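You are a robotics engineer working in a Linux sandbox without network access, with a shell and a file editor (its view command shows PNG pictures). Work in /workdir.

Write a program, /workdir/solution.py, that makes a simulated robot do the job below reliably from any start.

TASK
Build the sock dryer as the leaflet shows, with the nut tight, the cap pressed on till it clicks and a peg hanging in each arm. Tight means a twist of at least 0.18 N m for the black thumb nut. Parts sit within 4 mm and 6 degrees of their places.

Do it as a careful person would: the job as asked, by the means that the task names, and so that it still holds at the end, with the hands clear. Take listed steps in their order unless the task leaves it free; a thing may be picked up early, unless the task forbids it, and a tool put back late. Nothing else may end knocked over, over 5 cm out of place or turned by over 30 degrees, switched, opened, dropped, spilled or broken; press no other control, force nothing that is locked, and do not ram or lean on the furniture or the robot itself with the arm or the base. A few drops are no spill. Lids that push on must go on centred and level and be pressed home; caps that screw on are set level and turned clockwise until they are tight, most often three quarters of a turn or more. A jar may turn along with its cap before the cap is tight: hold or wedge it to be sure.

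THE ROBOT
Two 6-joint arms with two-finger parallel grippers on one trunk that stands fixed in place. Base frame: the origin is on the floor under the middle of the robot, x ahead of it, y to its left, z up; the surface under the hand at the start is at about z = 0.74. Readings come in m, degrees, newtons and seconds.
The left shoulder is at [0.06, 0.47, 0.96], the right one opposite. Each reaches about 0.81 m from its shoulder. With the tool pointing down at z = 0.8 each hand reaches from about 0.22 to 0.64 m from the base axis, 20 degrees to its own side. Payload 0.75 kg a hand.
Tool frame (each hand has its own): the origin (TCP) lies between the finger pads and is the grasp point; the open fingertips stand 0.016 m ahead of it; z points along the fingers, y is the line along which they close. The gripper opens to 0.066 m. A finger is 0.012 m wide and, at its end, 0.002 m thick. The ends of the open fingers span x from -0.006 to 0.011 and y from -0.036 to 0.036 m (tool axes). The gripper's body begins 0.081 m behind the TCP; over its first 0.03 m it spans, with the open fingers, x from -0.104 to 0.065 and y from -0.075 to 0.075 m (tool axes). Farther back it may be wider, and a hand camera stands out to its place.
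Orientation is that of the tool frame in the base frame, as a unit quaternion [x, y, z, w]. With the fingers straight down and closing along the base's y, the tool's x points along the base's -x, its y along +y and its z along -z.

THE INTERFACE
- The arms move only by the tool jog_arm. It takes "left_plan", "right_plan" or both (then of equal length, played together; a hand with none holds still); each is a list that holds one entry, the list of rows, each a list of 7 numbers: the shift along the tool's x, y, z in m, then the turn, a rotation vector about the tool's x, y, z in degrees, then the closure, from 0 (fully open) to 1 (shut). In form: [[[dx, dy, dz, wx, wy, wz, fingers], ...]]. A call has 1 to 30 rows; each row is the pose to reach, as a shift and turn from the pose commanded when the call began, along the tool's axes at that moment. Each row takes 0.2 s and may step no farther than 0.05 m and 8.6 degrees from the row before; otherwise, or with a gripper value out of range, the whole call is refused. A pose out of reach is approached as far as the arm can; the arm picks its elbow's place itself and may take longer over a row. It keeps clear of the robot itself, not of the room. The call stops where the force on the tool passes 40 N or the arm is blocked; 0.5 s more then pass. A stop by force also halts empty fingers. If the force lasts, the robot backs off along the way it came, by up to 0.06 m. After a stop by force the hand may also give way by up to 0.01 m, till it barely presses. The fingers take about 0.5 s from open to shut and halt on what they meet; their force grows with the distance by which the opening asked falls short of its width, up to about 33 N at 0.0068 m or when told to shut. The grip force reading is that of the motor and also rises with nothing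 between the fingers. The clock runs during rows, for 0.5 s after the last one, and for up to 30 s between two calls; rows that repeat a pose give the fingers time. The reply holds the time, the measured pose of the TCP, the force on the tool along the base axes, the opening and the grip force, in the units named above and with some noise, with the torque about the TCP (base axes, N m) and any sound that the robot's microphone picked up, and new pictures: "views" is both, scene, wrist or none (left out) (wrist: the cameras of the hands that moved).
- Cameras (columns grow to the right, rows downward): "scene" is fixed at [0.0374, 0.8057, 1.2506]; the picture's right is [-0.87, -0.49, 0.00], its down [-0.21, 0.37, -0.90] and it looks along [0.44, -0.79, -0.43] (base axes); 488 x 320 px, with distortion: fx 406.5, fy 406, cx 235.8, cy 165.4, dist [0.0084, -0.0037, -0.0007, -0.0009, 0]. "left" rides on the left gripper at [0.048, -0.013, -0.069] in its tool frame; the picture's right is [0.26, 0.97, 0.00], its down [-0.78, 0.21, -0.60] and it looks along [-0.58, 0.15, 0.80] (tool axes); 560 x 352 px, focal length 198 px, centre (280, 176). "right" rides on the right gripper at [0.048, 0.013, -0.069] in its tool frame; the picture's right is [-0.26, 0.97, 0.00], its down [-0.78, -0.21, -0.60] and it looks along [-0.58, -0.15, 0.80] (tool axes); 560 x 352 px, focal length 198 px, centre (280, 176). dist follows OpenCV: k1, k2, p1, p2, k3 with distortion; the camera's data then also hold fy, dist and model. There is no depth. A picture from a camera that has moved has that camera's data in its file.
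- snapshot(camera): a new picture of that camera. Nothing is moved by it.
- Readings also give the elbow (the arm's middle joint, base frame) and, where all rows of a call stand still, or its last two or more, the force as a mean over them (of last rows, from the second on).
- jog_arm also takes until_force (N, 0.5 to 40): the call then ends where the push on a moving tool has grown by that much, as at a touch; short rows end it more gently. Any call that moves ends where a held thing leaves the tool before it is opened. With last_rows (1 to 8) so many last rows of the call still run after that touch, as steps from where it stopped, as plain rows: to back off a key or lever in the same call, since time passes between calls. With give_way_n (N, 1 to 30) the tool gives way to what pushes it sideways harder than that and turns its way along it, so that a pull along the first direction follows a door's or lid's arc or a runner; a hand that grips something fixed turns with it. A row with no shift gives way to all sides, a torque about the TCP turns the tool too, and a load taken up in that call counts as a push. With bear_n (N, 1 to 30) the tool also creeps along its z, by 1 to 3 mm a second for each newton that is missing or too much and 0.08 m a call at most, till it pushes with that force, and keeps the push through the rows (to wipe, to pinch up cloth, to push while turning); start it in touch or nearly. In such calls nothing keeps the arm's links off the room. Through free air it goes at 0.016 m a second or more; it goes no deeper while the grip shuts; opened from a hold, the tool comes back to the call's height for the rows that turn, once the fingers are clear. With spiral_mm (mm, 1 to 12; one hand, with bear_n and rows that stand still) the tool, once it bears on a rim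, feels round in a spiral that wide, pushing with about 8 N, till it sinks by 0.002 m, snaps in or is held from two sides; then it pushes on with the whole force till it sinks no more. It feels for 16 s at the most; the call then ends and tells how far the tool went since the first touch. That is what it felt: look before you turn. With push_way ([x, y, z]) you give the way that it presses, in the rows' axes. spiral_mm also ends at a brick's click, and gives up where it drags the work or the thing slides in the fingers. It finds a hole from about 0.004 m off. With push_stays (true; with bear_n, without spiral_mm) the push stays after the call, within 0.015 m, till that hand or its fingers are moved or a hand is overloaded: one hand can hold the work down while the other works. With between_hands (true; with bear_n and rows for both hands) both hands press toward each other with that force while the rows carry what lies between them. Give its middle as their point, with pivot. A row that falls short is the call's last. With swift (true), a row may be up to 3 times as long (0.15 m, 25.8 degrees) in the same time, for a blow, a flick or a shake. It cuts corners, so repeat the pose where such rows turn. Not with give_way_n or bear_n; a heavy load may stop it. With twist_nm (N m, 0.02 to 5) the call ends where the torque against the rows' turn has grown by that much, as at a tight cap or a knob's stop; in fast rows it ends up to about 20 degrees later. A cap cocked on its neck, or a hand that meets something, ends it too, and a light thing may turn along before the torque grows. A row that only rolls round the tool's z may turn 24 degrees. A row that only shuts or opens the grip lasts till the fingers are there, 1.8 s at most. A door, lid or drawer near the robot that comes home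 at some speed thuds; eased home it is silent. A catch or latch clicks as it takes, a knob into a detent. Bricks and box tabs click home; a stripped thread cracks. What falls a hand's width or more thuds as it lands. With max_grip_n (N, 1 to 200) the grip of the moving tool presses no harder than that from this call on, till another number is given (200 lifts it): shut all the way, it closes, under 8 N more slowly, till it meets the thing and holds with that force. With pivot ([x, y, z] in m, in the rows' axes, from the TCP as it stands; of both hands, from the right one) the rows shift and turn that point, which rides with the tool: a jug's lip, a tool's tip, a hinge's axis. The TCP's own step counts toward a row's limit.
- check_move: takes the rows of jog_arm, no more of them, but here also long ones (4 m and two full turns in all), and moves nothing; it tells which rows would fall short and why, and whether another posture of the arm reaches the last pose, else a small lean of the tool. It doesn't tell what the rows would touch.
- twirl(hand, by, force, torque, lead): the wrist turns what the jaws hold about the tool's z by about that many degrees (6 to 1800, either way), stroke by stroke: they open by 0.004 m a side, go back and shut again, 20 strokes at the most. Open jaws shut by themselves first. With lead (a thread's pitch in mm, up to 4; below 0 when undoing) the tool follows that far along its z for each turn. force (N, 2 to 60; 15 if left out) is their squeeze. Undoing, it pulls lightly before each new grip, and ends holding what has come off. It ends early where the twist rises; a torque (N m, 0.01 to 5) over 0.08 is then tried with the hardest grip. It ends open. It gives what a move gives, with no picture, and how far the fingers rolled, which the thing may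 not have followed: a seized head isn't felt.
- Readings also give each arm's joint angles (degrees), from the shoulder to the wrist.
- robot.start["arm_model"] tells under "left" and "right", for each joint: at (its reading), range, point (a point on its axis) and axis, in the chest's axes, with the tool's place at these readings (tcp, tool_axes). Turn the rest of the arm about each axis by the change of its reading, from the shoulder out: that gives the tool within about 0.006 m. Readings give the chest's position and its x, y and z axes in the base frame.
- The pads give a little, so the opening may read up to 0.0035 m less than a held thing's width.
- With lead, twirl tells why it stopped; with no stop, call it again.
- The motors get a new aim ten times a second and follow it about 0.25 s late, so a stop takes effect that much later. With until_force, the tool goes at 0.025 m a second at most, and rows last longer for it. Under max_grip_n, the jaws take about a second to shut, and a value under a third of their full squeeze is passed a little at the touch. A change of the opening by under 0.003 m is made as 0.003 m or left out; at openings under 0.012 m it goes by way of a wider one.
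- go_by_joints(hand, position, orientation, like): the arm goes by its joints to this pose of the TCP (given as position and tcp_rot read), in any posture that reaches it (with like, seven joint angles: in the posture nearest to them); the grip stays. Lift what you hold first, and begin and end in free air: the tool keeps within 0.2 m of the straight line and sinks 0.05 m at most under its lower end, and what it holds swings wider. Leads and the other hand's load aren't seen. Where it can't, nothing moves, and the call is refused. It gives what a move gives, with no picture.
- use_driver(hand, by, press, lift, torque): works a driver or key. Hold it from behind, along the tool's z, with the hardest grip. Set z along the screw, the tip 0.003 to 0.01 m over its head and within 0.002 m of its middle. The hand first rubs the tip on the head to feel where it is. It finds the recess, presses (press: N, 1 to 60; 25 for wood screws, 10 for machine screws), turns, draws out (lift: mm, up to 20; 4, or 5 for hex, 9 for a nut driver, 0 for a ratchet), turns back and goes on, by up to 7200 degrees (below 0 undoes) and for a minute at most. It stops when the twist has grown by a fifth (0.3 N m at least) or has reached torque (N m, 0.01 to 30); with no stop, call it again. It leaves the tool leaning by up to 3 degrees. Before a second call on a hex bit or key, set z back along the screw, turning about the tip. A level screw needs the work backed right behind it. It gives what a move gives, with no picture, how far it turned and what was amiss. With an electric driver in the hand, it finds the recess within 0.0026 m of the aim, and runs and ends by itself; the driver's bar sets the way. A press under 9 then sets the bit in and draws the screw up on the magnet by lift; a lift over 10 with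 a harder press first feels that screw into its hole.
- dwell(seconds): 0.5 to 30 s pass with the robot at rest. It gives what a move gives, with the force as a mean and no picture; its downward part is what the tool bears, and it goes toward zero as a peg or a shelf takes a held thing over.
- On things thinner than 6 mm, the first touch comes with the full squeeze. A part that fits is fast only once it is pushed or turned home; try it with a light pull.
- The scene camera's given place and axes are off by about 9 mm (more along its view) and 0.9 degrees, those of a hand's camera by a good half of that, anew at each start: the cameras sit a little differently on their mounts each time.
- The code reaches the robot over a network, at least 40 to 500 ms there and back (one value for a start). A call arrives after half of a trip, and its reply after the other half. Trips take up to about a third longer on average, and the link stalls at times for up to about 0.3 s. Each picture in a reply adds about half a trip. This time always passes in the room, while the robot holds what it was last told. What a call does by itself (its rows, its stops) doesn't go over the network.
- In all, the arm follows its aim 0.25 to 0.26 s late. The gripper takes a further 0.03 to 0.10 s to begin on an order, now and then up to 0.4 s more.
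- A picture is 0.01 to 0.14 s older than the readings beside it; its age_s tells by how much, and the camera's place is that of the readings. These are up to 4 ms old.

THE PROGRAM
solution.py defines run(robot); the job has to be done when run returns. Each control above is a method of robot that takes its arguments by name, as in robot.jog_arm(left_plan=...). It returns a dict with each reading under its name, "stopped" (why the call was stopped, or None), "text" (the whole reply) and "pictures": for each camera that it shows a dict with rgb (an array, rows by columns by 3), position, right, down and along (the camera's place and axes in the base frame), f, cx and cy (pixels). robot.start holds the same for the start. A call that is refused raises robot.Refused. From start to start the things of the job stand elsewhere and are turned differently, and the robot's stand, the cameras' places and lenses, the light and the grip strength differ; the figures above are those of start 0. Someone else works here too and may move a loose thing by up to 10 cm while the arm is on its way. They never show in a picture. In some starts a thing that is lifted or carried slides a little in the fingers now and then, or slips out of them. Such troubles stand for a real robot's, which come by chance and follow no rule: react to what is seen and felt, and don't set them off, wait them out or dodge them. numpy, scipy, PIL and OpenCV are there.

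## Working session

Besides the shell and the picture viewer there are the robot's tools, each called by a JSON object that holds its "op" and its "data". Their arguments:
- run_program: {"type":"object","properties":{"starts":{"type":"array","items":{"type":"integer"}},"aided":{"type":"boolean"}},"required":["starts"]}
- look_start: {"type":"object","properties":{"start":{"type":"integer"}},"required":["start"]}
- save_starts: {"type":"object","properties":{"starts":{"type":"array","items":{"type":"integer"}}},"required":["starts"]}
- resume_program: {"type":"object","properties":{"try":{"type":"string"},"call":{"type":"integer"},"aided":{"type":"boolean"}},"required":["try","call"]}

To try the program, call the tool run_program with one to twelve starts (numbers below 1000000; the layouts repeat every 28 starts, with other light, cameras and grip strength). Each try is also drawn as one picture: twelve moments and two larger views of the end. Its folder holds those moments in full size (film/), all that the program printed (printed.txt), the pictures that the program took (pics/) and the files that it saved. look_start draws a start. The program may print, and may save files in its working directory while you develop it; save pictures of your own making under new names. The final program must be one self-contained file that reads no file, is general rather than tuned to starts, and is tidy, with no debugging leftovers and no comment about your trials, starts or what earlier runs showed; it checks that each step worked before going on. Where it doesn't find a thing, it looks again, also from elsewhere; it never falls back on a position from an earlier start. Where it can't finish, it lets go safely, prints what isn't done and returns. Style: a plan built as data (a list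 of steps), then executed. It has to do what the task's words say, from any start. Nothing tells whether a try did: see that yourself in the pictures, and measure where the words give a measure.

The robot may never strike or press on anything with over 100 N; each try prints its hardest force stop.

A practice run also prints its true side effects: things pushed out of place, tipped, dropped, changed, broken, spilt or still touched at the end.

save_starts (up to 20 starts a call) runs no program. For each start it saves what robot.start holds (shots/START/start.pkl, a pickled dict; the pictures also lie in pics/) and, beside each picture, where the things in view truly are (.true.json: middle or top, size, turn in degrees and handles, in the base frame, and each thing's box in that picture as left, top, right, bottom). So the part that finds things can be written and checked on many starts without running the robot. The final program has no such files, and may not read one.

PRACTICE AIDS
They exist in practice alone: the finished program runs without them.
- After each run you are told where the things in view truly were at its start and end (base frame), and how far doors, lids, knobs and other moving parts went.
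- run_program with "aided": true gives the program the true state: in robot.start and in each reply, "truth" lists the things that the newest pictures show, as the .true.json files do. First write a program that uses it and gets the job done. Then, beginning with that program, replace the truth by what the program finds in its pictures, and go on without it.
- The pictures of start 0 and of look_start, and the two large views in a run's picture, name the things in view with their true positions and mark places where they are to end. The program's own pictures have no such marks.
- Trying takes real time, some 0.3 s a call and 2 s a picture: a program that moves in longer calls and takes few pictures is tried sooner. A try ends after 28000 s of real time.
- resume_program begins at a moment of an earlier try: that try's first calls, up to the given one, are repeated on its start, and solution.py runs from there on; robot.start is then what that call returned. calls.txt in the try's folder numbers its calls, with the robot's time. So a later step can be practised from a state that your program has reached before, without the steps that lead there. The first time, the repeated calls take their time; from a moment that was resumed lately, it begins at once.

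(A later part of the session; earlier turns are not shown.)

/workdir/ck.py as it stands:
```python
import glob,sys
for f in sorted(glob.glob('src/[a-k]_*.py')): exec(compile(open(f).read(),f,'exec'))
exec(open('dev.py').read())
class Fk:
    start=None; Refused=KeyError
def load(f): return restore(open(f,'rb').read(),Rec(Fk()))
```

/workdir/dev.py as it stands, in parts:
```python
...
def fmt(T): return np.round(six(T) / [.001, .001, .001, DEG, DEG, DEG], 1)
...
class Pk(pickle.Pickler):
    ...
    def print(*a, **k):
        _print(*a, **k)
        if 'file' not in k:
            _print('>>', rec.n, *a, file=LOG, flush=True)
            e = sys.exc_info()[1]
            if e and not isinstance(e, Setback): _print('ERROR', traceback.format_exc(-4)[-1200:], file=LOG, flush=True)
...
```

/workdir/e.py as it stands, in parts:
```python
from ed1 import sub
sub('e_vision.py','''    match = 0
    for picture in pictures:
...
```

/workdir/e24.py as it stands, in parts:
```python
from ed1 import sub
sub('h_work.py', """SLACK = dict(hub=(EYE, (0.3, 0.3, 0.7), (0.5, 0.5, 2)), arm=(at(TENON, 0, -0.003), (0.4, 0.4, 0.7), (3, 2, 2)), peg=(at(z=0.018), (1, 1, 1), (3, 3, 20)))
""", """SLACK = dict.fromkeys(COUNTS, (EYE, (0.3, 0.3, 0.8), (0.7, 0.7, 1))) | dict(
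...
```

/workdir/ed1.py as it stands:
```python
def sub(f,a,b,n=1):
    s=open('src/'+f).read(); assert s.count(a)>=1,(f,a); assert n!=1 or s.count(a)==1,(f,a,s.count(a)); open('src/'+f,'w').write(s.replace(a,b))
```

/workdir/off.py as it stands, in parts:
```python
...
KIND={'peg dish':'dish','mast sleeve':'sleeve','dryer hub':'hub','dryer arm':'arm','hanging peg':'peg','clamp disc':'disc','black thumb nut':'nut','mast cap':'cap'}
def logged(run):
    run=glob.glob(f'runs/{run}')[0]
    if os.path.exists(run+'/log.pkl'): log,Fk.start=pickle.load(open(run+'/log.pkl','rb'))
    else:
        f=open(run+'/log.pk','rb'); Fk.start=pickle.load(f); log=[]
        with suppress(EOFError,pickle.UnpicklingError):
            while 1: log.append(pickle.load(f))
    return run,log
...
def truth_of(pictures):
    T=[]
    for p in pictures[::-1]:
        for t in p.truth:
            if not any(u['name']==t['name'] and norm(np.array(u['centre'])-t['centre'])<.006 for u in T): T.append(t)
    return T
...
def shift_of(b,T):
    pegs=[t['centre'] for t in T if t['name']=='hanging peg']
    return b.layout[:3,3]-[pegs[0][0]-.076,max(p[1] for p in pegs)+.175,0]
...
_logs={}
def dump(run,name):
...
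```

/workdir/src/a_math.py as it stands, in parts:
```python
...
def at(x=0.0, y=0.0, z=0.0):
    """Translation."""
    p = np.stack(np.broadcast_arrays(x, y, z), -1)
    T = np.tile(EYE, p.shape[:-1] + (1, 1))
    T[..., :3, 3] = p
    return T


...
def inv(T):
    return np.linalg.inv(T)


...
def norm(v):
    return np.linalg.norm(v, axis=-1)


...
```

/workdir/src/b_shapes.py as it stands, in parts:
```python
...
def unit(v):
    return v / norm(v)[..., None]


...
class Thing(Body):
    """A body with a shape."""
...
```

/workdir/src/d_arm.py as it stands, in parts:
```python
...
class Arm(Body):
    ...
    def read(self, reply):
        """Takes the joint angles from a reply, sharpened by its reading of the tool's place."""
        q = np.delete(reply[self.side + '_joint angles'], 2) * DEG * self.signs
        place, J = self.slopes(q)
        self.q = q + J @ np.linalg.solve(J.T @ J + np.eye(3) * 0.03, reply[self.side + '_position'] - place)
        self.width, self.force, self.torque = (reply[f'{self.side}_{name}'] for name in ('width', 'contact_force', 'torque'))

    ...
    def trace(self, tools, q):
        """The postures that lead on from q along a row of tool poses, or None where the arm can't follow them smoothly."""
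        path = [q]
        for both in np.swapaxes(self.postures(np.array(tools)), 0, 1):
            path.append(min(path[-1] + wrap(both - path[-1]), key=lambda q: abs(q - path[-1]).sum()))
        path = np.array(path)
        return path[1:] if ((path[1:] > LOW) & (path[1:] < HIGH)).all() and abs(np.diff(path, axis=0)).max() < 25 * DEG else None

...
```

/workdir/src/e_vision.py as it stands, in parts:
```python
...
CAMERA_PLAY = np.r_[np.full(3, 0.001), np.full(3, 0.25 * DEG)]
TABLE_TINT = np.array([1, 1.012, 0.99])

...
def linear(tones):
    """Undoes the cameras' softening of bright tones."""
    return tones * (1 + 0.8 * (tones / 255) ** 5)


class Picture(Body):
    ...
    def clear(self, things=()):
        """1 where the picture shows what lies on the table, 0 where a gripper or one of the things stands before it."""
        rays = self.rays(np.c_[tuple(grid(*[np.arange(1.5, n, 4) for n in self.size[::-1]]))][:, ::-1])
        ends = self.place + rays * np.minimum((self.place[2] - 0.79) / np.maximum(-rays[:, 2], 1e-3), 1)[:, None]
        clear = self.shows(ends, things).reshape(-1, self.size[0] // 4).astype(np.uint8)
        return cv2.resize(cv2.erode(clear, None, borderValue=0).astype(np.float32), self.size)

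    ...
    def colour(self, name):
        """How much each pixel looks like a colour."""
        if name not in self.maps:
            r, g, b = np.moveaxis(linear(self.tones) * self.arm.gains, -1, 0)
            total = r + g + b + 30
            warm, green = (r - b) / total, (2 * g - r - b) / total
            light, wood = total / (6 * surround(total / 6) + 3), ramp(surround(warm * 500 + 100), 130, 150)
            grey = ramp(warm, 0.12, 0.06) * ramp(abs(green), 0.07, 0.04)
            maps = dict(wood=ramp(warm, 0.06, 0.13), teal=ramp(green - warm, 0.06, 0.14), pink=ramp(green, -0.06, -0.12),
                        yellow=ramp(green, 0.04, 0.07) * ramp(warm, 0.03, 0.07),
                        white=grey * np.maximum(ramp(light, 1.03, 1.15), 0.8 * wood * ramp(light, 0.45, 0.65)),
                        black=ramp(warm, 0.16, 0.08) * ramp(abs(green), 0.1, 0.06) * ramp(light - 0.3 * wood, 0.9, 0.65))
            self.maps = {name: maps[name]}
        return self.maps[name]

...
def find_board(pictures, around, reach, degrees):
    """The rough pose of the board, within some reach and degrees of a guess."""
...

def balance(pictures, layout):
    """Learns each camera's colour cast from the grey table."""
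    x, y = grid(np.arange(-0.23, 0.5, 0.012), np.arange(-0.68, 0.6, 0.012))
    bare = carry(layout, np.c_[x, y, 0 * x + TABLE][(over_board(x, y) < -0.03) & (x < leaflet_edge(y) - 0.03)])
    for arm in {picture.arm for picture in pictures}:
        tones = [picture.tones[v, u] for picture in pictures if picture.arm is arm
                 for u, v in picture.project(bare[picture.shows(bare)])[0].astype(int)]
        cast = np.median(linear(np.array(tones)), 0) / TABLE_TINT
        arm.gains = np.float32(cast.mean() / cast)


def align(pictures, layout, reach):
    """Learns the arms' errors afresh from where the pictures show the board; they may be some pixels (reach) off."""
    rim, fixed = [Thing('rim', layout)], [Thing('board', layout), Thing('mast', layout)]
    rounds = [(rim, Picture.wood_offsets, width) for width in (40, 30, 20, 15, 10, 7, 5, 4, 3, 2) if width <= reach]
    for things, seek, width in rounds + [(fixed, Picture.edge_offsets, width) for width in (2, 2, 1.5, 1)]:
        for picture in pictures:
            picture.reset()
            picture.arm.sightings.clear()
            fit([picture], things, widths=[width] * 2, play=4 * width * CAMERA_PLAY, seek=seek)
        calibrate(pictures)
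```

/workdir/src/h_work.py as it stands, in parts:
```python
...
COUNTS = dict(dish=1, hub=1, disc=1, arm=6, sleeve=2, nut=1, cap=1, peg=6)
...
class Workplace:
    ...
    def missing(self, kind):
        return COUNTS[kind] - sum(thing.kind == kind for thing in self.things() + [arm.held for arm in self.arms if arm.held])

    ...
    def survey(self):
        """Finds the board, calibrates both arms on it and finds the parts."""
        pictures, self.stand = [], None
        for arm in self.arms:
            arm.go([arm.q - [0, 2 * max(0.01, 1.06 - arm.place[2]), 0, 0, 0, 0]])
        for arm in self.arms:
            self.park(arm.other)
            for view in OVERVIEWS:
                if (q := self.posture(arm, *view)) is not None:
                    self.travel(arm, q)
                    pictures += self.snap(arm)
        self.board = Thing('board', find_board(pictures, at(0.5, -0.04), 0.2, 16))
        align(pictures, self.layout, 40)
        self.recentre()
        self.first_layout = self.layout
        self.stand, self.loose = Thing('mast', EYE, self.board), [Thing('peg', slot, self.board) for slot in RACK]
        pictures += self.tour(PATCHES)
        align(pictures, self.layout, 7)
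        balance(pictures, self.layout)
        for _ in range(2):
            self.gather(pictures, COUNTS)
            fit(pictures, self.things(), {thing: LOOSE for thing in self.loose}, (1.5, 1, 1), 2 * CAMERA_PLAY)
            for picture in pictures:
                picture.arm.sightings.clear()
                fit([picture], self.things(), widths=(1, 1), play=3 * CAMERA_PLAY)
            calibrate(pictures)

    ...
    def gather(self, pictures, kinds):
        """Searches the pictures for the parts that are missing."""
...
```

View /workdir/v/a.png

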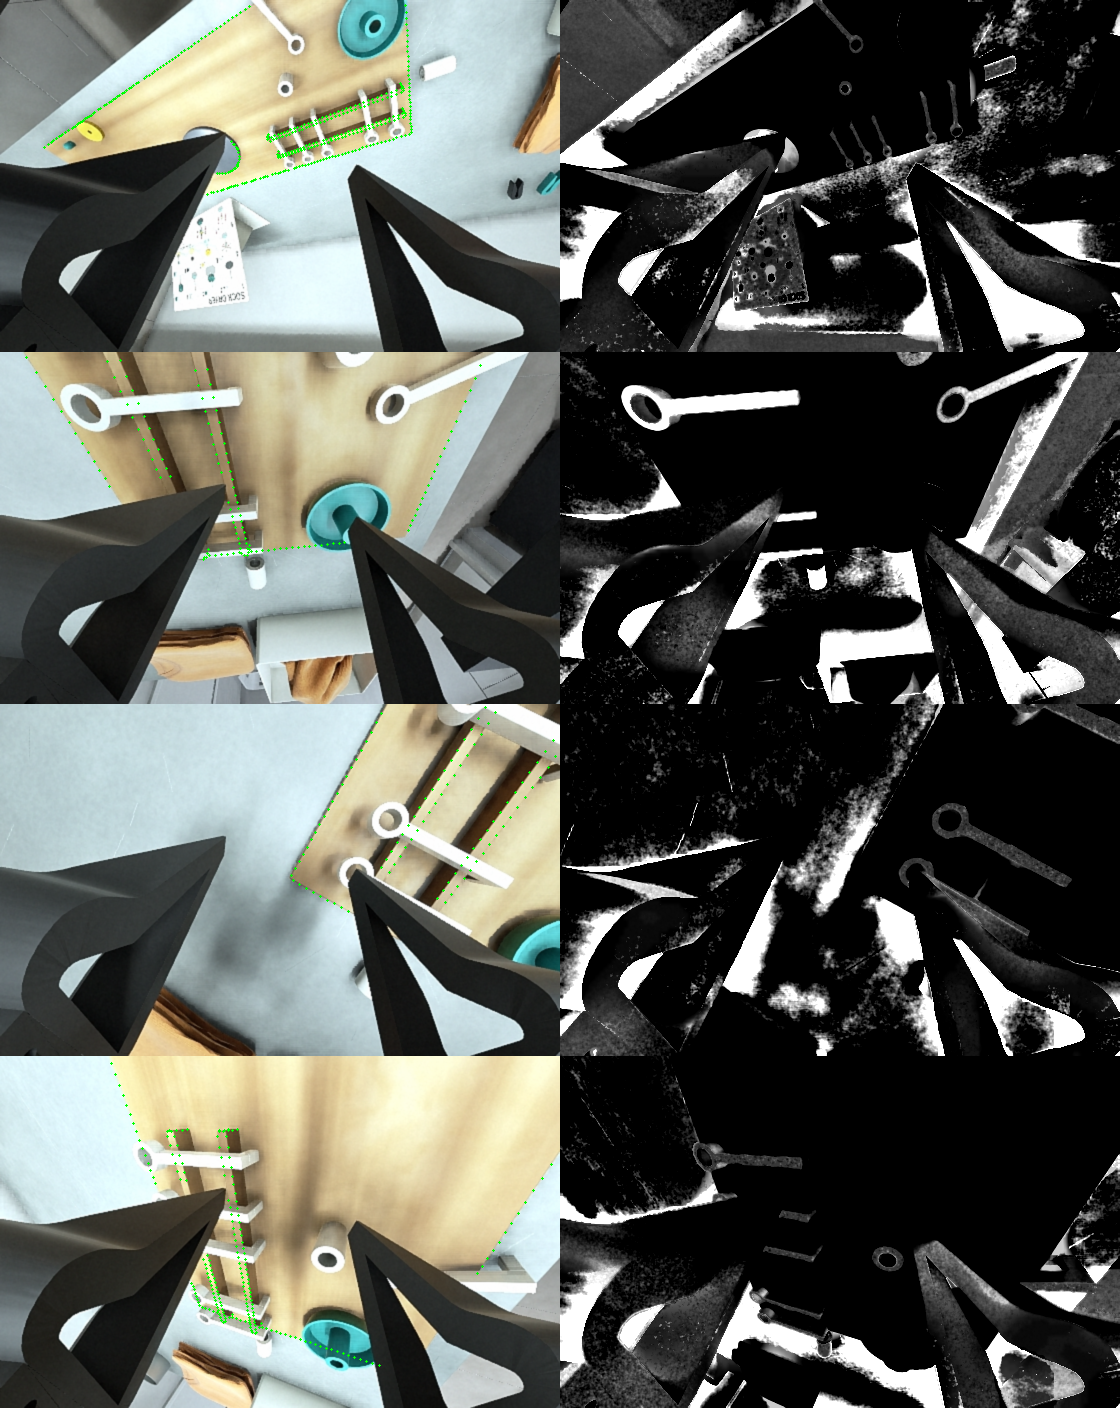

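```bash
cd /workdir; export OMP_NUM_THREADS=1 OPENBLAS_NUM_THREADS=1; cat t45.py; cat > t93.py <<'E'
from off import *
# tones of the true white parts' top faces vs table, per start and camera
for run in sorted(glob.glob('runs/03[45]_start*')):
    name=sorted(glob.glob(run+'/g*.pkl'))[0].split('/')[-1][:-4]
    b,P,k=dump(run[5:],name)
    out=[]
    for a in b.arms:
        t=np.concatenate([p.tones[::3,::3].reshape(-1,3) for p in P if p.arm is a]); top=t[np.argsort(t.min(1))[-300:]]
        out.append((np.round(a.gains,2),np.round(np.median(top,0))))
    print(run[5:],*out,flush=True)
E
python3 t93.py
```

```text
from off import *
import resource,tracemalloc
run,name=sys.argv[1:3]
b,P,kinds=dump(run,name)
if len(sys.argv)>3:
    kinds=sys.argv[3].split(','); b.loose=[t for t in b.loose if t.kind not in kinds]
T=truth_of(P); balance(P,b.layout); print([a.gains for a in b.arms])
import off; off._logs.clear()
b.robot.log=[]
tracemalloc.start()
t=time.time()
n=len(b.loose)
import os; os.makedirs('/tmp/w',exist_ok=True); os.chdir('/tmp/w')
b.gather(P,kinds)
print(time.time()-t,'s peak MB',tracemalloc.get_traced_memory()[1]/1e6, 'pictures',len(P))
for t in b.loose[n:]: print(t.kind,round(t.rating,2),np.round(t.place,3),round(t.T[2,2],2))
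for t in T:
    if KIND.get(t['name']) in kinds: print(t['name'],t['centre'],t['tilt'])
034_start106 (array([1.03, 1.01, 0.96], dtype=float32), array([255., 255., 255.], dtype=float32)) (array([1.04, 1.  , 0.96], dtype=float32), array([255., 255., 255.], dtype=float32))
034_start109 (array([1.08, 1.01, 0.92], dtype=float32), array([254., 255., 255.], dtype=float32)) (array([1.02, 1.01, 0.97], dtype=float32), array([239., 236., 236.], dtype=float32))
034_start110 (array([1.06, 1.  , 0.95], dtype=float32), array([251., 251., 248.], dtype=float32)) (array([1.08, 1.  , 0.93], dtype=float32), array([211., 216., 220.], dtype=float32))
034_start35 (array([1.01, 1.  , 0.98], dtype=float32), array([255., 255., 255.], dtype=float32)) (array([0.99, 1.  , 1.  ], dtype=float32), array([243., 238., 232.], dtype=float32))
034_start41 (array([1.03, 1.01, 0.97], dtype=float32), array([242., 238., 235.], dtype=float32)) (array([1.04, 1.01, 0.95], dtype=float32), array([243., 241., 241.], dtype=float32))
034_start47 (array([0.93, 1.02, 1.07], dtype=float32), array([248., 233., 223.], dtype=float32)) (array([0.94, 1.01, 1.06], dtype=float32), array([245., 234., 224.], dtype=float32))
034_start55 (array([1.01, 0.99, 1.  ], dtype=float32), array([255., 255., 255.], dtype=float32)) (array([0.99, 0.99, 1.02], dtype=float32), array([253., 247., 240.], dtype=float32))
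034_start71 (array([0.99, 1.01, 1.  ], dtype=float32), array([233., 227., 225.], dtype=float32)) (array([0.96, 1.  , 1.04], dtype=float32), array([242., 232., 221.], dtype=float32))
034_start96 (array([0.96, 1.  , 1.05], dtype=float32), array([255., 252., 244.], dtype=float32)) (array([0.95, 1.  , 1.06], dtype=float32), array([252., 240., 228.], dtype=float32))
035_start115 (array([1.04, 0.98, 0.99], dtype=float32), array([255., 255., 255.], dtype=float32)) (array([0.99, 1.  , 1.01], dtype=float32), array([241., 235., 231.], dtype=float32))
035_start118 (array([1.01, 0.99, 1.  ], dtype=float32), array([255., 255., 255.], dtype=float32)) (array([0.97, 0.98, 1.05], dtype=float32), array([255., 255., 255.], dtype=float32))
035_start122 (array([0.95, 0.99, 1.07], dtype=float32), array([255., 251., 243.], dtype=float32)) (array([0.98, 0.98, 1.05], dtype=float32), array([243., 242., 235.], dtype=float32))
035_start123 (array([0.98, 0.98, 1.04], dtype=float32), array([254., 252., 243.], dtype=float32)) (array([0.98, 0.98, 1.05], dtype=float32), array([243., 240., 229.], dtype=float32))
035_start125 (array([1.08, 0.98, 0.95], dtype=float32), array([237., 250., 253.], dtype=float32)) (array([0.96, 0.99, 1.06], dtype=float32), array([255., 254., 247.], dtype=float32))
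035_start129 (array([0.98, 0.99, 1.03], dtype=float32), array([255., 255., 253.], dtype=float32)) (array([0.94, 1.  , 1.08], dtype=float32), array([255., 255., 255.], dtype=float32))
035_start132 (array([0.98, 1.01, 1.01], dtype=float32), array([255., 255., 254.], dtype=float32)) (array([1.02, 1.01, 0.97], dtype=float32), array([244., 241., 240.], dtype=float32))
035_start133 (array([1.01, 1.  , 0.99], dtype=float32), array([229., 227., 225.], dtype=float32)) (array([1.  , 0.99, 1.01], dtype=float32), array([248., 246., 240.], dtype=float32))
035_start135 (array([1.19, 0.96, 0.89], dtype=float32), array([255., 255., 255.], dtype=float32)) (array([0.99, 0.99, 1.02], dtype=float32), array([255., 255., 255.], dtype=float32))
035_start136 (array([1.06, 1.  , 0.95], dtype=float32), array([255., 255., 255.], dtype=float32)) (array([1.03, 1.  , 0.97], dtype=float32), array([255., 255., 255.], dtype=float32))
035_start138 (array([0.96, 1.  , 1.05], dtype=float32), array([249., 243., 238.], dtype=float32)) (array([1.  , 0.99, 1.01], dtype=float32), array([239., 244., 242.], dtype=float32))
```

```bash
cd /workdir; export OMP_NUM_THREADS=1 OPENBLAS_NUM_THREADS=1; cat > t93.py <<'E'
from off import *
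R=[]
for run in sorted(glob.glob('runs/03[45]_start*')):
    name=sorted(glob.glob(run+'/g*.pkl'))[0].split('/')[-1][:-4]
    b,P,k=dump(run[5:],name)
    out=[]
    for a in b.arms:
        t=linear(np.concatenate([p.tones[::3,::3].reshape(-1,3) for p in P[:10] if p.arm is a]))
        t=t[t.sum(1)>np.median(t.sum(1))]
        w=t[:,0]/(t[:,2]+1)
        c=np.median(t[w<np.median(w)],0)/TABLE_TINT; g=c.mean()/c
        c2=np.median(unit(t),0)/TABLE_TINT; g2=c2.mean()/c2
        out+=[np.round(a.gains,2),np.round(g-a.gains,2),np.round(g2-a.gains,2)]; R.append(np.r_[g-a.gains,g2-a.gains])
    print(run[5:],*out,flush=True)
print(np.mean(R,0),np.std(R,0),abs(np.array(R)).max(0))
E
python3 t93.py
```

```text
034_start106 [1.03 1.01 0.96] [-0.01  0.    0.  ] [-0.06  0.01  0.04] [1.04 1.   0.96] [-0.01  0.    0.01] [-0.06  0.01  0.05]
034_start109 [1.08 1.01 0.92] [-0.  0.  0.] [-0.03  0.01  0.02] [1.02 1.01 0.97] [ 0. -0. -0.] [-0.05  0.01  0.04]
034_start110 [1.06 1.   0.95] [-0.01  0.    0.01] [-0.08  0.01  0.07] [1.08 1.   0.93] [-0.02  0.    0.01] [-0.07  0.    0.06]
034_start35 [1.01 1.   0.98] [ 0. -0. -0.] [-0.04  0.01  0.03] [0.99 1.   1.  ] [-0.01  0.    0.01] [-0.05  0.01  0.05]
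034_start41 [1.03 1.01 0.97] [-0.01  0.    0.  ] [-0.06  0.01  0.06] [1.04 1.01 0.95] [-0. -0.  0.] [-0.06  0.01  0.05]
034_start47 [0.93 1.02 1.07] [-0.01  0.    0.01] [-0.04  0.01  0.04] [0.94 1.01 1.06] [-0.01  0.    0.01] [-0.05  0.01  0.06]
034_start55 [1.01 0.99 1.  ] [-0.  0.  0.] [-0.03  0.01  0.02] [0.99 0.99 1.02] [-0.01  0.    0.01] [-0.05  0.01  0.05]
034_start71 [0.99 1.01 1.  ] [-0.  0.  0.] [-0.03  0.01  0.02] [0.96 1.   1.04] [-0.  0.  0.] [-0.05  0.01  0.06]
034_start96 [0.96 1.   1.05] [-0. -0.  0.] [-0.05  0.01  0.05] [0.95 1.   1.06] [-0.02  0.01  0.02] [-0.05  0.01  0.05]
035_start115 [1.04 0.98 0.99] [-0.  0.  0.] [-0.05  0.01  0.05] [0.99 1.   1.01] [-0.01  0.    0.  ] [-0.05  0.01  0.05]
035_start118 [1.01 0.99 1.  ] [ 0. -0. -0.] [-0.03  0.01  0.02] [0.97 0.98 1.05] [ 0.  0. -0.] [-0.04  0.01  0.04]
035_start122 [0.95 0.99 1.07] [-0.01  0.    0.01] [-0.04  0.01  0.04] [0.98 0.98 1.05] [-0.  0. -0.] [-0.04  0.01  0.04]
035_start123 [0.98 0.98 1.04] [ 0. -0.  0.] [-0.03  0.01  0.03] [0.98 0.98 1.05] [ 0. -0.  0.] [-0.05  0.01  0.05]
035_start125 [1.08 0.98 0.95] [ 0.  0. -0.] [-0.03  0.01  0.02] [0.96 0.99 1.06] [ 0. -0. -0.] [-0.05  0.02  0.05]
035_start129 [0.98 0.99 1.03] [-0.  0.  0.] [-0.03  0.01  0.03] [0.94 1.   1.08] [-0. -0.  0.] [-0.04  0.02  0.04]
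035_start132 [0.98 1.01 1.01] [-0.01  0.    0.01] [-0.05  0.01  0.04] [1.02 1.01 0.97] [-0.  0.  0.] [-0.05  0.01  0.04]
035_start133 [1.01 1.   0.99] [-0.  0.  0.] [-0.04  0.01  0.03] [1.   0.99 1.01] [-0. -0.  0.] [-0.05  0.01  0.04]
035_start135 [1.19 0.96 0.89] [-0.01  0.    0.01] [-0.08  0.01  0.04] [0.99 0.99 1.02] [-0.  0. -0.] [-0.05  0.02  0.04]
035_start136 [1.06 1.   0.95] [ 0. -0. -0.] [-0.03  0.01  0.02] [1.03 1.   0.97] [-0.  0.  0.] [-0.05  0.01  0.04]
035_start138 [0.96 1.   1.05] [-0.  0.  0.] [-0.04  0.01  0.04] [1.   0.99 1.01] [ 0.01 -0.   -0.01] [-0.04  0.01  0.03]
[-0.004  0.001  0.003 -0.048  0.01   0.041] [0.006 0.002 0.005 0.012 0.003 0.012] [0.018 0.005 0.018 0.079 0.019 0.068]
```

```bash
cd /workdir; export OMP_NUM_THREADS=1 OPENBLAS_NUM_THREADS=1; cat > e26.py <<'E'
from ed1 import sub
import re
s=open('src/e_vision.py').read()
a=s.index('def balance('); z=s.index('def align(')
s=s[:a]+'''def balance(pictures):
    """Learns each camera's colour cast from the grey table, which is the cooler half of the brighter half of what it sees."""
    for arm in {picture.arm for picture in pictures}:
        tones = linear(np.concatenate([picture.tones[::3, ::3].reshape(-1, 3) for picture in pictures if picture.arm is arm]))
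        tones = tones[tones.sum(1) > np.median(tones.sum(1))]
        warmth = tones[:, 0] / (tones[:, 2] + 1)
        cast = np.median(tones[warmth <= np.median(warmth)], 0) / TABLE_TINT
        arm.gains = np.float32(cast.mean() / cast)


'''+s[z:]
open('src/e_vision.py','w').write(s)
sub('e_vision.py','TABLE_TINT = np.array([1, 1.012, 0.99])','TABLE_TINT = np.array([1.004, 1.011, 0.987])')
sub('e_vision.py','''            r, g, b = np.moveaxis(linear(self.tones) * self.arm.gains, -1, 0)
''','''            glare = linear(255) * self.arm.gains.min()
            r, g, b = np.moveaxis(np.minimum(linear(self.tones) * self.arm.gains, glare), -1, 0)
''')
sub('h_work.py','''        balance(pictures, self.layout)
''','')
sub('h_work.py','''        self.board = Thing('board', find_board(''','''        balance(pictures)
        self.board = Thing('board', find_board(''')
E
python3 e26.py; cat > t94.py <<'E'
from off import *
import off
G=sys.modules['ck'].__dict__
G['say']=lambda *a:None
import os
for run in sys.argv[1:]:
    name=sorted(glob.glob('runs/'+run+'/g*.pkl'))[0].split('/')[-1][:-4]
    b,P,kinds=dump(run,name); T=truth_of(P); off._logs.clear(); b.robot.log=[]
    balance(P[:10]); n=len(b.loose); cwd=os.getcwd(); os.makedirs('/tmp/w',exist_ok=True); os.chdir('/tmp/w')
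    sh=shift_of(b,T); t0=time.time()
    b.gather(P,COUNTS); os.chdir(cwd)
    bad=[]
    for t in b.loose[n:]:
        d=min([norm(np.array(u['centre'])-(t.place-sh*[1,1,0])) for u in T if KIND.get(u['name'])==t.kind],default=0)
        if d>.012: bad.append((t.kind,round(t.rating,2),round(d,3)))
    old=[l for l in open('runs/'+run+'/trace.txt') if 'gather' in l][0].split()[3:]
    print(run,*[f'{t.kind[:2]}{t.rating*100:.0f}' for t in b.loose[n:]],'| missing',[k for k in COUNTS if b.missing(k)],'bad',bad,round(time.time()-t0),'\n     old   ',*[o[:2]+o[-2:] if ':' in o else o for o in old],flush=True)
E
python3 t94.py 035_start135 035_start136 035_start125 034_start109 035_start129 035_start118 > o1.txt 2>&1 & python3 t94.py 035_start115 034_start110 034_start47 034_start106 035_start122 034_start96 > o2.txt 2>&1; wait; cat o1.txt o2.txt
```

```text
035_start135 ar89 ar85 ar90 ar90 ar92 ar90 sl91 | missing [] bad [] 16 
     old    di90 hu90 di86 sl87 nu83 ca80 missing ['arm', 'sleeve']
035_start136 | missing [] bad [] 0 
     old    di94 hu90 di95 ar91 ar87 ar84 ar76 ar84 ar73 sl88 sl83 nu86 ca88 missing []
035_start125 | missing [] bad [] 0 
     old    di85 hu92 di95 ar91 ar90 ar90 ar93 ar91 ar70 sl91 sl88 nu84 ca84 missing []
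034_start109 | missing [] bad [] 0 
     old    di88 hu98 di95 ar91 ar88 ar88 ar87 ar86 ar85 sl88 sl80 nu90 ca87 missing []
035_start129 | missing [] bad [] 0 
     old    di92 hu94 di92 ar93 ar92 ar92 ar87 ar85 ar87 sl92 sl85 nu91 ca89 missing []
035_start118 | missing [] bad [] 0 
     old    di95 hu96 di91 ar91 ar90 ar90 ar89 ar84 ar75 sl84 sl81 nu85 ca77 missing []
035_start115 | missing [] bad [] 0 
     old    di87 hu94 di96 ar93 ar92 ar92 ar90 ar89 ar76 sl73 sl73 nu78 ca83 missing []
034_start110 | missing [] bad [] 0 
     old    di92 hu92 di89 ar93 ar89 ar88 ar83 ar92 ar70 sl90 sl88 nu90 ca90 missing []
034_start47 | missing [] bad [] 0 
     old    di90 hu95 di94 ar92 ar92 ar77 ar92 ar91 ar73 sl86 sl82 nu77 ca84 missing []
034_start106 | missing [] bad [] 0 
     old    di85 hu96 di97 ar92 ar86 ar81 ar76 ar91 ar94 sl84 sl83 nu92 ca90 missing []
035_start122 | missing [] bad [] 0 
     old    di91 hu94 di91 ar93 ar93 ar88 ar84 ar81 ar79 sl80 sl73 nu87 ca84 missing []
034_start96 | missing [] bad [] 0 
     old    di93 hu96 di88 ar94 ar94 ar91 ar88 ar85 ar81 sl93 sl81 nu80 ca75 missing []
```

```bash
cd /workdir; export OMP_NUM_THREADS=1 OPENBLAS_NUM_THREADS=1; cat > t94.py <<'E'
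from off import *
import off
G=sys.modules['ck'].__dict__
G['say']=lambda *a:None
import os
X=np.linspace(0,255,1000); LX=linear(X)
for spec in sys.argv[1:]:
    run,*g=spec.split(':'); g=np.array(eval(g[0])) if g else None
    name=sorted(glob.glob('runs/'+run+'/g*.pkl'))[0].split('/')[-1][:-4]
    b,P,kinds=dump(run,name); T=truth_of(P); off._logs.clear(); b.robot.log=[]
    old=[t for t in b.loose if t.kind!='peg']; b.loose=[t for t in b.loose if t.kind=='peg']
    if g is not None:
        for p in P: p.tones=np.interp(linear(p.tones)*g,LX,X).astype(np.float32); p.maps={}; p.woods=None
    balance(P[:10]); n=len(b.loose); cwd=os.getcwd(); os.makedirs('/tmp/w',exist_ok=True); os.chdir('/tmp/w')
    sh=shift_of(b,T); t0=time.time()
    L=fmt(inv(b.layout)@find_board(P[:10],at(.5,-.04),.2,16))[[0,1,5]]
    b.gather(P,COUNTS); os.chdir(cwd)
    bad=[]
    for t in b.loose[n:]:
        d=min([norm(np.array(u['centre'])-(t.place-sh*[1,1,0])) for u in T if KIND.get(u['name'])==t.kind]+[norm(u.place-t.place) for u in old if u.kind==t.kind],default=0)
        if d>.008: bad.append((t.kind,round(t.rating,2),round(d,3)))
    print(spec,L,*[f'{t.kind[:2]}{t.rating*100:.0f}' for t in b.loose[n:]],'| missing',[k for k in COUNTS if b.missing(k)],'bad',bad,round(time.time()-t0),flush=True)
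E
python3 t94.py 035_start135 035_start136 035_start125 035_start129 035_start118 "035_start129:1.15,1,.87" "035_start118:1.4,1.25,1.1" "035_start133:.55,.6,.7" "035_start136:.95,1.15,1.3" > o1.txt 2>&1 & python3 t94.py 035_start115 034_start110 034_start47 034_start106 "034_start47:1.08,1,.92" "034_start96:1.3,1.2,1.1" "035_start122:1,1.15,1" "035_start122:1.1,.95,1.1" "034_start110:.55,.55,.55" > o2.txt 2>&1; wait; cat o1.txt o2.txt
```

```text
035_start135 [-5.1 -3.2  0.6] di91 hu95 di85 ar87 ar85 ar90 ar89 ar88 ar90 sl92 sl90 nu90 ca83 | missing [] bad [] 30
035_start136 [ 5.1 -0.2 -0.5] di94 hu98 di95 ar95 ar94 ar92 ar91 ar90 ar90 sl90 sl89 nu91 ca90 | missing [] bad [] 27
035_start125 [ 2.3 -2.7 -0.2] di87 hu96 di88 ar93 ar92 ar92 ar90 ar83 ar91 sl93 sl91 nu85 ca89 | missing [] bad [] 26
035_start129 [1.  0.6 3.8] di96 hu97 di94 ar94 ar92 ar92 ar91 ar91 ar86 sl94 sl91 nu82 ca91 | missing [] bad [] 31
035_start118 [-4.2 -2.9 -0.6] di96 hu97 di96 ar91 ar91 ar91 ar91 ar89 ar90 sl88 sl86 nu84 ca75 | missing [] bad [] 30
035_start129:1.15,1,.87 [1.  0.6 3.8] di95 hu97 di95 ar95 ar92 ar92 ar90 ar88 ar86 sl91 sl90 nu88 ca90 | missing [] bad [] 32
035_start118:1.4,1.25,1.1 [-4.2 -2.9 -0.6] di96 hu96 di95 ar94 ar93 ar93 ar91 ar91 ar88 sl84 sl79 nu84 ca80 | missing [] bad [] 27
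035_start133:.55,.6,.7 [13.9  7.  -0.2] di97 hu96 di92 ar92 ar92 ar88 ar87 ar94 ar86 sl89 sl87 nu94 ca86 | missing [] bad [] 32
035_start136:.95,1.15,1.3 [ 5.1 -0.2 -0.5] di94 hu98 di93 ar96 ar95 ar93 ar93 ar89 ar88 sl91 sl89 nu91 ca89 | missing [] bad [] 29
035_start115 [ 2.8  8.  -0.2] di87 hu96 di96 ar93 ar92 ar90 ar90 ar93 ar80 sl77 sl74 nu85 ca84 | missing [] bad [] 35
034_start110 [ 9.3 -1.   0. ] di92 hu98 di93 ar94 ar92 ar91 ar91 ar79 ar94 sl92 sl92 nu78 ca88 | missing [] bad [] 29
034_start47 [14.1  0.5 -0. ] di92 hu98 di94 ar93 ar92 ar91 ar78 ar75 ar92 sl90 sl86 nu87 ca79 | missing [] bad [] 29
034_start106 [ 6.7 -3.1 -0.2] di87 hu97 di97 ar94 ar93 ar93 ar89 ar84 ar74 sl87 sl86 nu94 ca91 | missing [] bad [] 26
034_start47:1.08,1,.92 [14.1  0.5 -0. ] di91 hu97 di94 ar93 ar93 ar92 ar91 ar79 ar75 sl90 sl87 nu86 ca80 | missing [] bad [] 30
034_start96:1.3,1.2,1.1 [11.1 -2.3 -0.6] di94 hu95 di88 ar95 ar93 ar92 ar92 ar89 ar89 sl92 sl83 nu89 ca80 | missing [] bad [] 27
035_start122:1,1.15,1 [-0.6 -7.1 -0.9] di93 hu94 di91 ar95 ar94 ar94 ar91 ar90 ar77 sl88 sl86 nu90 ca88 | missing [] bad [] 30
035_start122:1.1,.95,1.1 [-0.6 -7.1 -0.9] di93 hu93 di92 ar94 ar93 ar90 ar89 ar79 ar95 sl89 sl88 nu83 ca86 | missing [] bad [] 29
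034_start110:.55,.55,.55 [ 9.3 -1.   0. ] di91 hu97 di95 ar91 ar91 ar88 ar84 ar81 ar86 sl87 sl86 nu79 ca85 | missing [] bad [] 29
```

```bash
cd /workdir; export OMP_NUM_THREADS=1 OPENBLAS_NUM_THREADS=1; cat t68.py; cat > t95.py <<'E'
from off import *
run,log=logged(sys.argv[1]); x,y=eval(sys.argv[2])
last=None
for n,name,kw,r in log:
    for t in r.get('truth',[]):
        if t['name']=='dryer arm' and np.hypot(t['centre'][0]-x,t['centre'][1]-y)<.03 and t['centre'][2]>.9:
            k=(round(t['centre'][2],4),round(t['tilt']),round(t['yaw']/2))
            if k!=last: print(n,name,t['centre'],t['yaw'],t['tilt'])
            last=k
E
python3 t95.py 035_start125 .474,-.013; grep "CK" runs/035_start125/trace.txt | cut -d' ' -f2,4 | tr '\n' ';'
```

```text
import pickle,sys,glob,numpy as np,re
def wrap(a,p): return (a+p/2)%p-p/2
for run in sorted(sum([glob.glob(f'runs/{b}') for b in sys.argv[1:]],[])):
    ck=[int(l.split()[3]) for l in open(run+'/trace.txt') if l.startswith('CK')]
    f=open(run+'/log.pk','rb'); pickle.load(f); last={}; hub=None; ev=[]; fin={}
    try:
        while 1:
            n,name,kw,r=pickle.load(f)
            if name!='snapshot': continue
            T=r.get('truth',[]); h=[t for t in T if t['name']=='dryer hub' and abs(t['centre'][2]-.907)<.002]
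            if not h: continue
            h=h[0]
            for t in T:
                d=np.array(t['centre'])-h['centre']
                if t['name']=='dryer arm' and abs(d[2]-.01)<.0035 and .06<np.hypot(*d[:2])<.08:
                    dev=wrap(t['yaw']-h['yaw'],60); ang=t['yaw']-dev; k=[30,330,90,270,150,210].index(int(round((ang-30)/60)*60+30)%360)+1
                    step=np.searchsorted(ck,n)
                    if step<k+4: continue
                    e=d[:2]-.0705*np.array([np.cos(np.radians(ang)),np.sin(np.radians(ang))])
                    if abs(dev-last.get(k,0))>=3: ev.append(f's{step}@{n}:a{k}{dev:+.0f}'); last[k]=dev
                    fin[k]=(dev,np.hypot(*e)*1000)
    except EOFError: pass
    print(run[5:],' '.join(ev)[:230]); print('      final',' '.join(f'{v[0]:+.0f}/{v[1]:.1f}' for k,v in sorted(fin.items())))
690 jog_arm [0.484, -0.023, 0.944] -142.0 1
691 jog_arm [0.485, -0.022, 0.943] -141.0 1
694 jog_arm [0.485, -0.022, 0.941] -141.0 1
699 jog_arm [0.48, -0.02, 0.936] -145.0 1
700 jog_arm [0.481, -0.018, 0.937] -145.0 1
704 jog_arm [0.48, -0.019, 0.936] -145.0 1
705 jog_arm [0.479, -0.018, 0.937] -145.0 1
706 jog_arm [0.478, -0.02, 0.938] -145.0 1
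711 jog_arm [0.478, -0.02, 0.938] -144.0 2
712 jog_arm [0.479, -0.02, 0.936] -144.0 2
713 jog_arm [0.48, -0.021, 0.938] -144.0 1
714 jog_arm [0.48, -0.021, 0.94] -145.0 1
715 jog_arm [0.479, -0.02, 0.935] -145.0 2
716 jog_arm [0.479, -0.02, 0.931] -145.0 2
717 jog_arm [0.479, -0.02, 0.925] -145.0 2
718 jog_arm [0.479, -0.019, 0.917] -144.0 2
719 jog_arm [0.479, -0.019, 0.917] -144.0 1
723 jog_arm [0.477, -0.017, 0.914] -148.0 3
737 jog_arm [0.477, -0.017, 0.915] -148.0 3
771 jog_arm [0.477, -0.017, 0.916] -148.0 2
772 jog_arm [0.477, -0.017, 0.916] -148.0 1
773 jog_arm [0.477, -0.017, 0.916] -148.0 0
774 dwell [0.477, -0.017, 0.916] -148.0 1
777 jog_arm [0.477, -0.017, 0.914] -148.0 3
834 jog_arm [0.477, -0.017, 0.915] -148.0 3
836 jog_arm [0.458, -0.022, 0.915] -150.0 3
837 jog_arm [0.447, -0.025, 0.915] -151.0 3
1811 jog_arm [0.454, -0.017, 0.918] -150.0 2
1812 jog_arm [0.464, -0.015, 0.919] -149.0 2
1813 jog_arm [0.474, -0.013, 0.919] -148.0 3
00 82;01 156;02 221;03 280;04 335;05 404;06 460;07 524;08 595;09 654;10 728;11 782;12 971;13 1346;14 1391;15 1513;16 1580;17 1629;18 1684;19 1746;20 1801;21 1830;
```

```bash
cd /workdir; export OMP_NUM_THREADS=1 OPENBLAS_NUM_THREADS=1; cat > t95.py <<'E'
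from off import *
run,log=logged(sys.argv[1]); lo,hi=eval(sys.argv[2])
last=None
for n,name,kw,r in log:
    if lo<=n<=hi:
        A=sorted([(round(t['yaw']/60+.5)%6,round(t['centre'][2]*1000),t['tilt']) for t in r.get('truth',[]) if t['name']=='dryer arm'])
        k=[(a,z,int(t)) for a,z,t in A]
        if k!=last and k: print(n,name,k,[ (t['name'][-4:],t['centre'][2],t['tilt']) for t in r['truth'] if t['name'] in('clamp disc','black thumb nut')])
        last=k
E
python3 t95.py 035_start125 900,1830 | cut -c1-200 | head -70
```

```text
900 jog_arm [(0, 915, 3), (1, 915, 3), (2, 915, 3), (3, 915, 3), (4, 915, 3), (5, 915, 3)] []
990 jog_arm [(0, 915, 3), (1, 915, 3), (2, 915, 3), (3, 914, 3), (4, 915, 3), (5, 915, 3)] [('disc', 0.938, 0)]
991 jog_arm [(0, 915, 3), (1, 915, 3), (2, 915, 3), (3, 915, 3), (4, 915, 3), (5, 915, 3)] [('disc', 0.938, 0)]
994 jog_arm [(0, 915, 3), (1, 915, 3), (2, 915, 3), (3, 914, 3), (4, 915, 3), (5, 915, 3)] [('disc', 0.938, 0)]
995 jog_arm [(0, 915, 3), (1, 915, 3), (2, 915, 3), (3, 915, 3), (4, 915, 3), (5, 915, 3)] [('disc', 0.938, 0)]
996 jog_arm [(0, 915, 3), (1, 915, 3), (2, 915, 3), (3, 914, 3), (4, 915, 3), (5, 915, 3)] [('disc', 0.938, 0)]
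999 jog_arm [(0, 915, 3), (1, 915, 3), (2, 915, 3), (3, 915, 3), (4, 915, 3), (5, 915, 3)] [('disc', 0.938, 0)]
1002 jog_arm [(0, 915, 3), (1, 915, 3), (2, 915, 3), (3, 914, 3), (4, 915, 3), (5, 915, 3)] [('disc', 0.938, 0)]
1003 jog_arm [(0, 915, 3), (1, 915, 3), (2, 915, 3), (3, 915, 3), (4, 915, 3), (5, 915, 3)] [('disc', 0.938, 0)]
1018 jog_arm [(0, 915, 3), (1, 915, 3), (2, 915, 3), (3, 914, 3), (4, 915, 3), (5, 915, 3)] [('disc', 0.938, 0)]
1019 jog_arm [(0, 915, 3), (1, 915, 3), (2, 915, 3), (3, 915, 3), (4, 915, 3), (5, 915, 3)] [('disc', 0.938, 0)]
1022 jog_arm [(0, 915, 3), (1, 915, 3), (2, 915, 3), (3, 914, 3), (4, 915, 3), (5, 915, 3)] [('disc', 0.938, 0)]
1024 jog_arm [(0, 915, 3), (1, 915, 3), (2, 915, 3), (3, 915, 3), (4, 915, 3), (5, 915, 3)] [('disc', 0.938, 0)]
1030 jog_arm [(0, 915, 3), (1, 915, 3), (2, 915, 3), (3, 915, 3), (4, 914, 3), (5, 914, 3)] [('disc', 0.938, 0)]
1032 jog_arm [(0, 915, 3), (1, 915, 3), (2, 915, 3), (3, 915, 3), (4, 914, 3), (5, 915, 3)] [('disc', 0.938, 0)]
1034 jog_arm [(0, 915, 3), (1, 915, 3), (2, 915, 3), (3, 914, 3), (4, 915, 3), (5, 915, 3)] [('disc', 0.938, 0)]
1039 jog_arm [(0, 915, 3), (1, 915, 3), (2, 915, 3), (3, 915, 3), (4, 915, 3), (5, 915, 3)] [('disc', 0.938, 0)]
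1046 jog_arm [(0, 915, 3), (1, 915, 3), (2, 915, 3), (3, 915, 3), (4, 914, 3), (5, 914, 3)] [('disc', 0.938, 0)]
1050 jog_arm [(0, 915, 3), (1, 915, 3), (2, 915, 3), (3, 915, 3), (4, 915, 3), (5, 915, 3)] [('disc', 0.938, 0)]
1058 jog_arm [(0, 915, 3), (1, 915, 3), (2, 915, 3), (3, 914, 3), (4, 915, 3), (5, 915, 3)] [('disc', 0.938, 0)]
1059 jog_arm [(0, 915, 3), (1, 915, 3), (2, 915, 3), (3, 915, 3), (4, 914, 3), (5, 915, 3)] [('disc', 0.938, 0)]
1060 jog_arm [(0, 915, 3), (1, 915, 3), (2, 915, 3), (3, 915, 3), (4, 915, 3), (5, 915, 3)] [('disc', 0.938, 0)]
1062 jog_arm [(0, 915, 3), (1, 915, 3), (2, 915, 3), (3, 914, 3), (4, 915, 3), (5, 915, 3)] [('disc', 0.938, 0)]
1067 jog_arm [(0, 915, 3), (1, 915, 3), (2, 915, 3), (3, 915, 3), (4, 915, 3), (5, 915, 3)] [('disc', 0.938, 0)]
1074 jog_arm [(0, 915, 3), (1, 915, 3), (2, 915, 3), (3, 914, 3), (4, 915, 3), (5, 915, 3)] [('disc', 0.938, 0)]
1075 jog_arm [(0, 915, 3), (1, 915, 3), (2, 915, 3), (3, 915, 3), (4, 914, 3), (5, 914, 3)] [('disc', 0.938, 0)]
1077 jog_arm [(0, 915, 3), (1, 915, 3), (2, 915, 3), (3, 915, 3), (4, 914, 3), (5, 915, 3)] [('disc', 0.938, 0)]
1078 jog_arm [(0, 915, 3), (1, 915, 3), (2, 915, 3), (3, 915, 3), (4, 915, 3), (5, 915, 3)] [('disc', 0.938, 0)]
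1080 jog_arm [(0, 915, 3), (1, 915, 3), (2, 915, 3), (3, 914, 3), (4, 915, 3), (5, 915, 3)] [('disc', 0.938, 0)]
1083 jog_arm [(0, 915, 3), (1, 915, 3), (2, 915, 3), (3, 915, 3), (4, 915, 3), (5, 915, 3)] [('disc', 0.938, 0)]
1086 jog_arm [(0, 915, 3), (1, 915, 3), (2, 915, 3), (3, 914, 3), (4, 915, 3), (5, 915, 3)] [('disc', 0.938, 0)]
1087 jog_arm [(0, 915, 3), (1, 915, 3), (2, 915, 3), (3, 915, 3), (4, 914, 3), (5, 914, 3)] [('disc', 0.938, 0)]
1088 jog_arm [(0, 915, 3), (1, 915, 3), (2, 915, 3), (3, 915, 3), (4, 914, 3), (5, 915, 3)] [('disc', 0.938, 0)]
1090 jog_arm [(0, 915, 3), (1, 915, 3), (2, 915, 3), (3, 914, 3), (4, 915, 3), (5, 915, 3)] [('disc', 0.938, 0)]
1095 jog_arm [(0, 915, 3), (1, 915, 3), (2, 915, 3), (3, 915, 3), (4, 915, 3), (5, 915, 3)] [('disc', 0.938, 0)]
1103 jog_arm [(0, 915, 3), (1, 915, 3), (2, 915, 3), (3, 914, 3), (4, 915, 3), (5, 915, 3)] [('disc', 0.938, 0)]
1105 jog_arm [(0, 915, 3), (1, 915, 3), (2, 915, 3), (3, 914, 3), (4, 914, 3), (5, 915, 3)] [('disc', 0.938, 0)]
1106 jog_arm [(0, 915, 3), (1, 915, 3), (2, 915, 3), (3, 914, 3), (4, 915, 3), (5, 915, 3)] [('disc', 0.938, 0)]
1111 jog_arm [(0, 915, 3), (1, 915, 3), (2, 915, 3), (3, 915, 3), (4, 915, 3), (5, 915, 3)] [('disc', 0.938, 0)]
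1114 jog_arm [(0, 915, 3), (1, 915, 3), (2, 915, 3), (3, 915, 3), (4, 914, 3), (5, 915, 3)] [('disc', 0.938, 0)]
1115 jog_arm [(0, 915, 3), (1, 915, 3), (2, 915, 3), (3, 915, 3), (4, 914, 3), (5, 914, 3)] [('disc', 0.938, 0)]
1116 jog_arm [(0, 915, 3), (1, 915, 3), (2, 915, 3), (3, 915, 3), (4, 914, 3), (5, 915, 3)] [('disc', 0.938, 0)]
1117 jog_arm [(0, 915, 3), (1, 915, 3), (2, 915, 3), (3, 915, 3), (4, 915, 3), (5, 915, 3)] [('disc', 0.938, 0)]
1119 jog_arm [(0, 915, 3), (1, 915, 3), (2, 915, 3), (3, 914, 3), (4, 915, 3), (5, 915, 3)] [('disc', 0.938, 0)]
1123 jog_arm [(0, 915, 3), (1, 915, 3), (2, 915, 3), (3, 915, 3), (4, 915, 3), (5, 915, 3)] [('disc', 0.938, 0)]
1130 jog_arm [(0, 915, 3), (1, 915, 3), (2, 915, 3), (3, 914, 3), (4, 915, 3), (5, 915, 3)] [('disc', 0.938, 0)]
1136 jog_arm [(0, 916, 3), (1, 915, 3), (2, 915, 3), (3, 914, 4), (4, 915, 3), (5, 915, 3)] [('disc', 0.938, 0)]
1137 jog_arm [(0, 915, 3), (1, 915, 3), (2, 915, 3), (3, 914, 3), (4, 915, 3), (5, 915, 3)] [('disc', 0.938, 0)]
1140 jog_arm [(0, 915, 3), (1, 915, 3), (2, 915, 3), (3, 915, 3), (4, 915, 3), (5, 915, 3)] [('disc', 0.938, 0)]
1142 jog_arm [(0, 915, 3), (1, 915, 3), (2, 915, 3), (3, 914, 3), (4, 915, 3), (5, 915, 3)] [('disc', 0.938, 0)]
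1143 jog_arm [(0, 915, 3), (1, 915, 3), (2, 915, 3), (3, 915, 3), (4, 915, 3), (5, 915, 3)] [('disc', 0.938, 0)]
1147 jog_arm [(0, 915, 3), (1, 915, 3), (2, 915, 3), (3, 914, 3), (4, 915, 3), (5, 915, 3)] [('disc', 0.938, 0)]
1151 jog_arm [(0, 915, 3), (1, 915, 3), (2, 915, 3), (3, 915, 3), (4, 915, 3), (5, 915, 3)] [('disc', 0.938, 0)]
1158 jog_arm [(0, 915, 3), (1, 915, 3), (2, 915, 3), (3, 915, 3), (4, 914, 3), (5, 914, 3)] [('disc', 0.938, 0)]
1159 jog_arm [(0, 915, 3), (1, 915, 3), (2, 915, 3), (3, 914, 3), (4, 915, 3), (5, 915, 3)] [('disc', 0.938, 0)]
1160 jog_arm [(0, 915, 3), (1, 915, 3), (2, 915, 3), (3, 915, 3), (4, 915, 3), (5, 915, 3)] [('disc', 0.938, 0)]
1161 jog_arm [(0, 915, 3), (1, 915, 3), (2, 915, 3), (3, 914, 3), (4, 915, 3), (5, 915, 3)] [('disc', 0.938, 0)]
1167 jog_arm [(0, 915, 3), (1, 915, 3), (2, 915, 3), (3, 915, 3), (4, 915, 3), (5, 915, 3)] [('disc', 0.938, 0)]
1170 jog_arm [(0, 915, 3), (1, 915, 3), (2, 915, 3), (3, 914, 3), (4, 915, 3), (5, 915, 3)] [('disc', 0.938, 0)]
1171 jog_arm [(0, 915, 3), (1, 915, 3), (2, 915, 3), (3, 915, 3), (4, 915, 3), (5, 914, 3)] [('disc', 0.938, 0)]
1172 jog_arm [(0, 915, 3), (1, 915, 3), (2, 915, 3), (3, 915, 3), (4, 915, 3), (5, 915, 3)] [('disc', 0.938, 0)]
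1177 jog_arm [(0, 915, 3), (1, 915, 3), (2, 915, 3), (3, 914, 3), (4, 915, 3), (5, 915, 3)] [('disc', 0.938, 0)]
1179 jog_arm [(0, 915, 3), (1, 915, 3), (2, 915, 3), (3, 915, 3), (4, 915, 3), (5, 915, 3)] [('disc', 0.938, 0)]
1186 jog_arm [(0, 915, 3), (1, 915, 3), (2, 915, 3), (3, 914, 3), (4, 915, 3), (5, 915, 3)] [('disc', 0.938, 0)]
1187 jog_arm [(0, 915, 3), (1, 915, 3), (2, 915, 3), (3, 915, 3), (4, 915, 3), (5, 915, 3)] [('disc', 0.938, 0)]
1191 jog_arm [(0, 915, 3), (1, 915, 3), (2, 915, 3), (3, 914, 3), (4, 915, 3), (5, 915, 3)] [('disc', 0.938, 0)]
1192 jog_arm [(0, 915, 3), (1, 915, 3), (2, 915, 3), (3, 915, 3), (4, 915, 3), (5, 915, 3)] [('disc', 0.938, 0)]
1198 jog_arm [(0, 916, 3), (1, 915, 3), (2, 915, 3), (3, 915, 4), (4, 915, 3), (5, 915, 3)] [('disc', 0.939, 0)]
1199 jog_arm [(0, 915, 3), (1, 915, 3), (2, 915, 3), (3, 915, 3), (4, 915, 3), (5, 915, 3)] [('disc', 0.938, 0)]
1214 jog_arm [(0, 916, 3), (1, 915, 3), (2, 915, 3), (3, 915, 3), (4, 915, 3), (5, 915, 3)] [('disc', 0.938, 0)]
```

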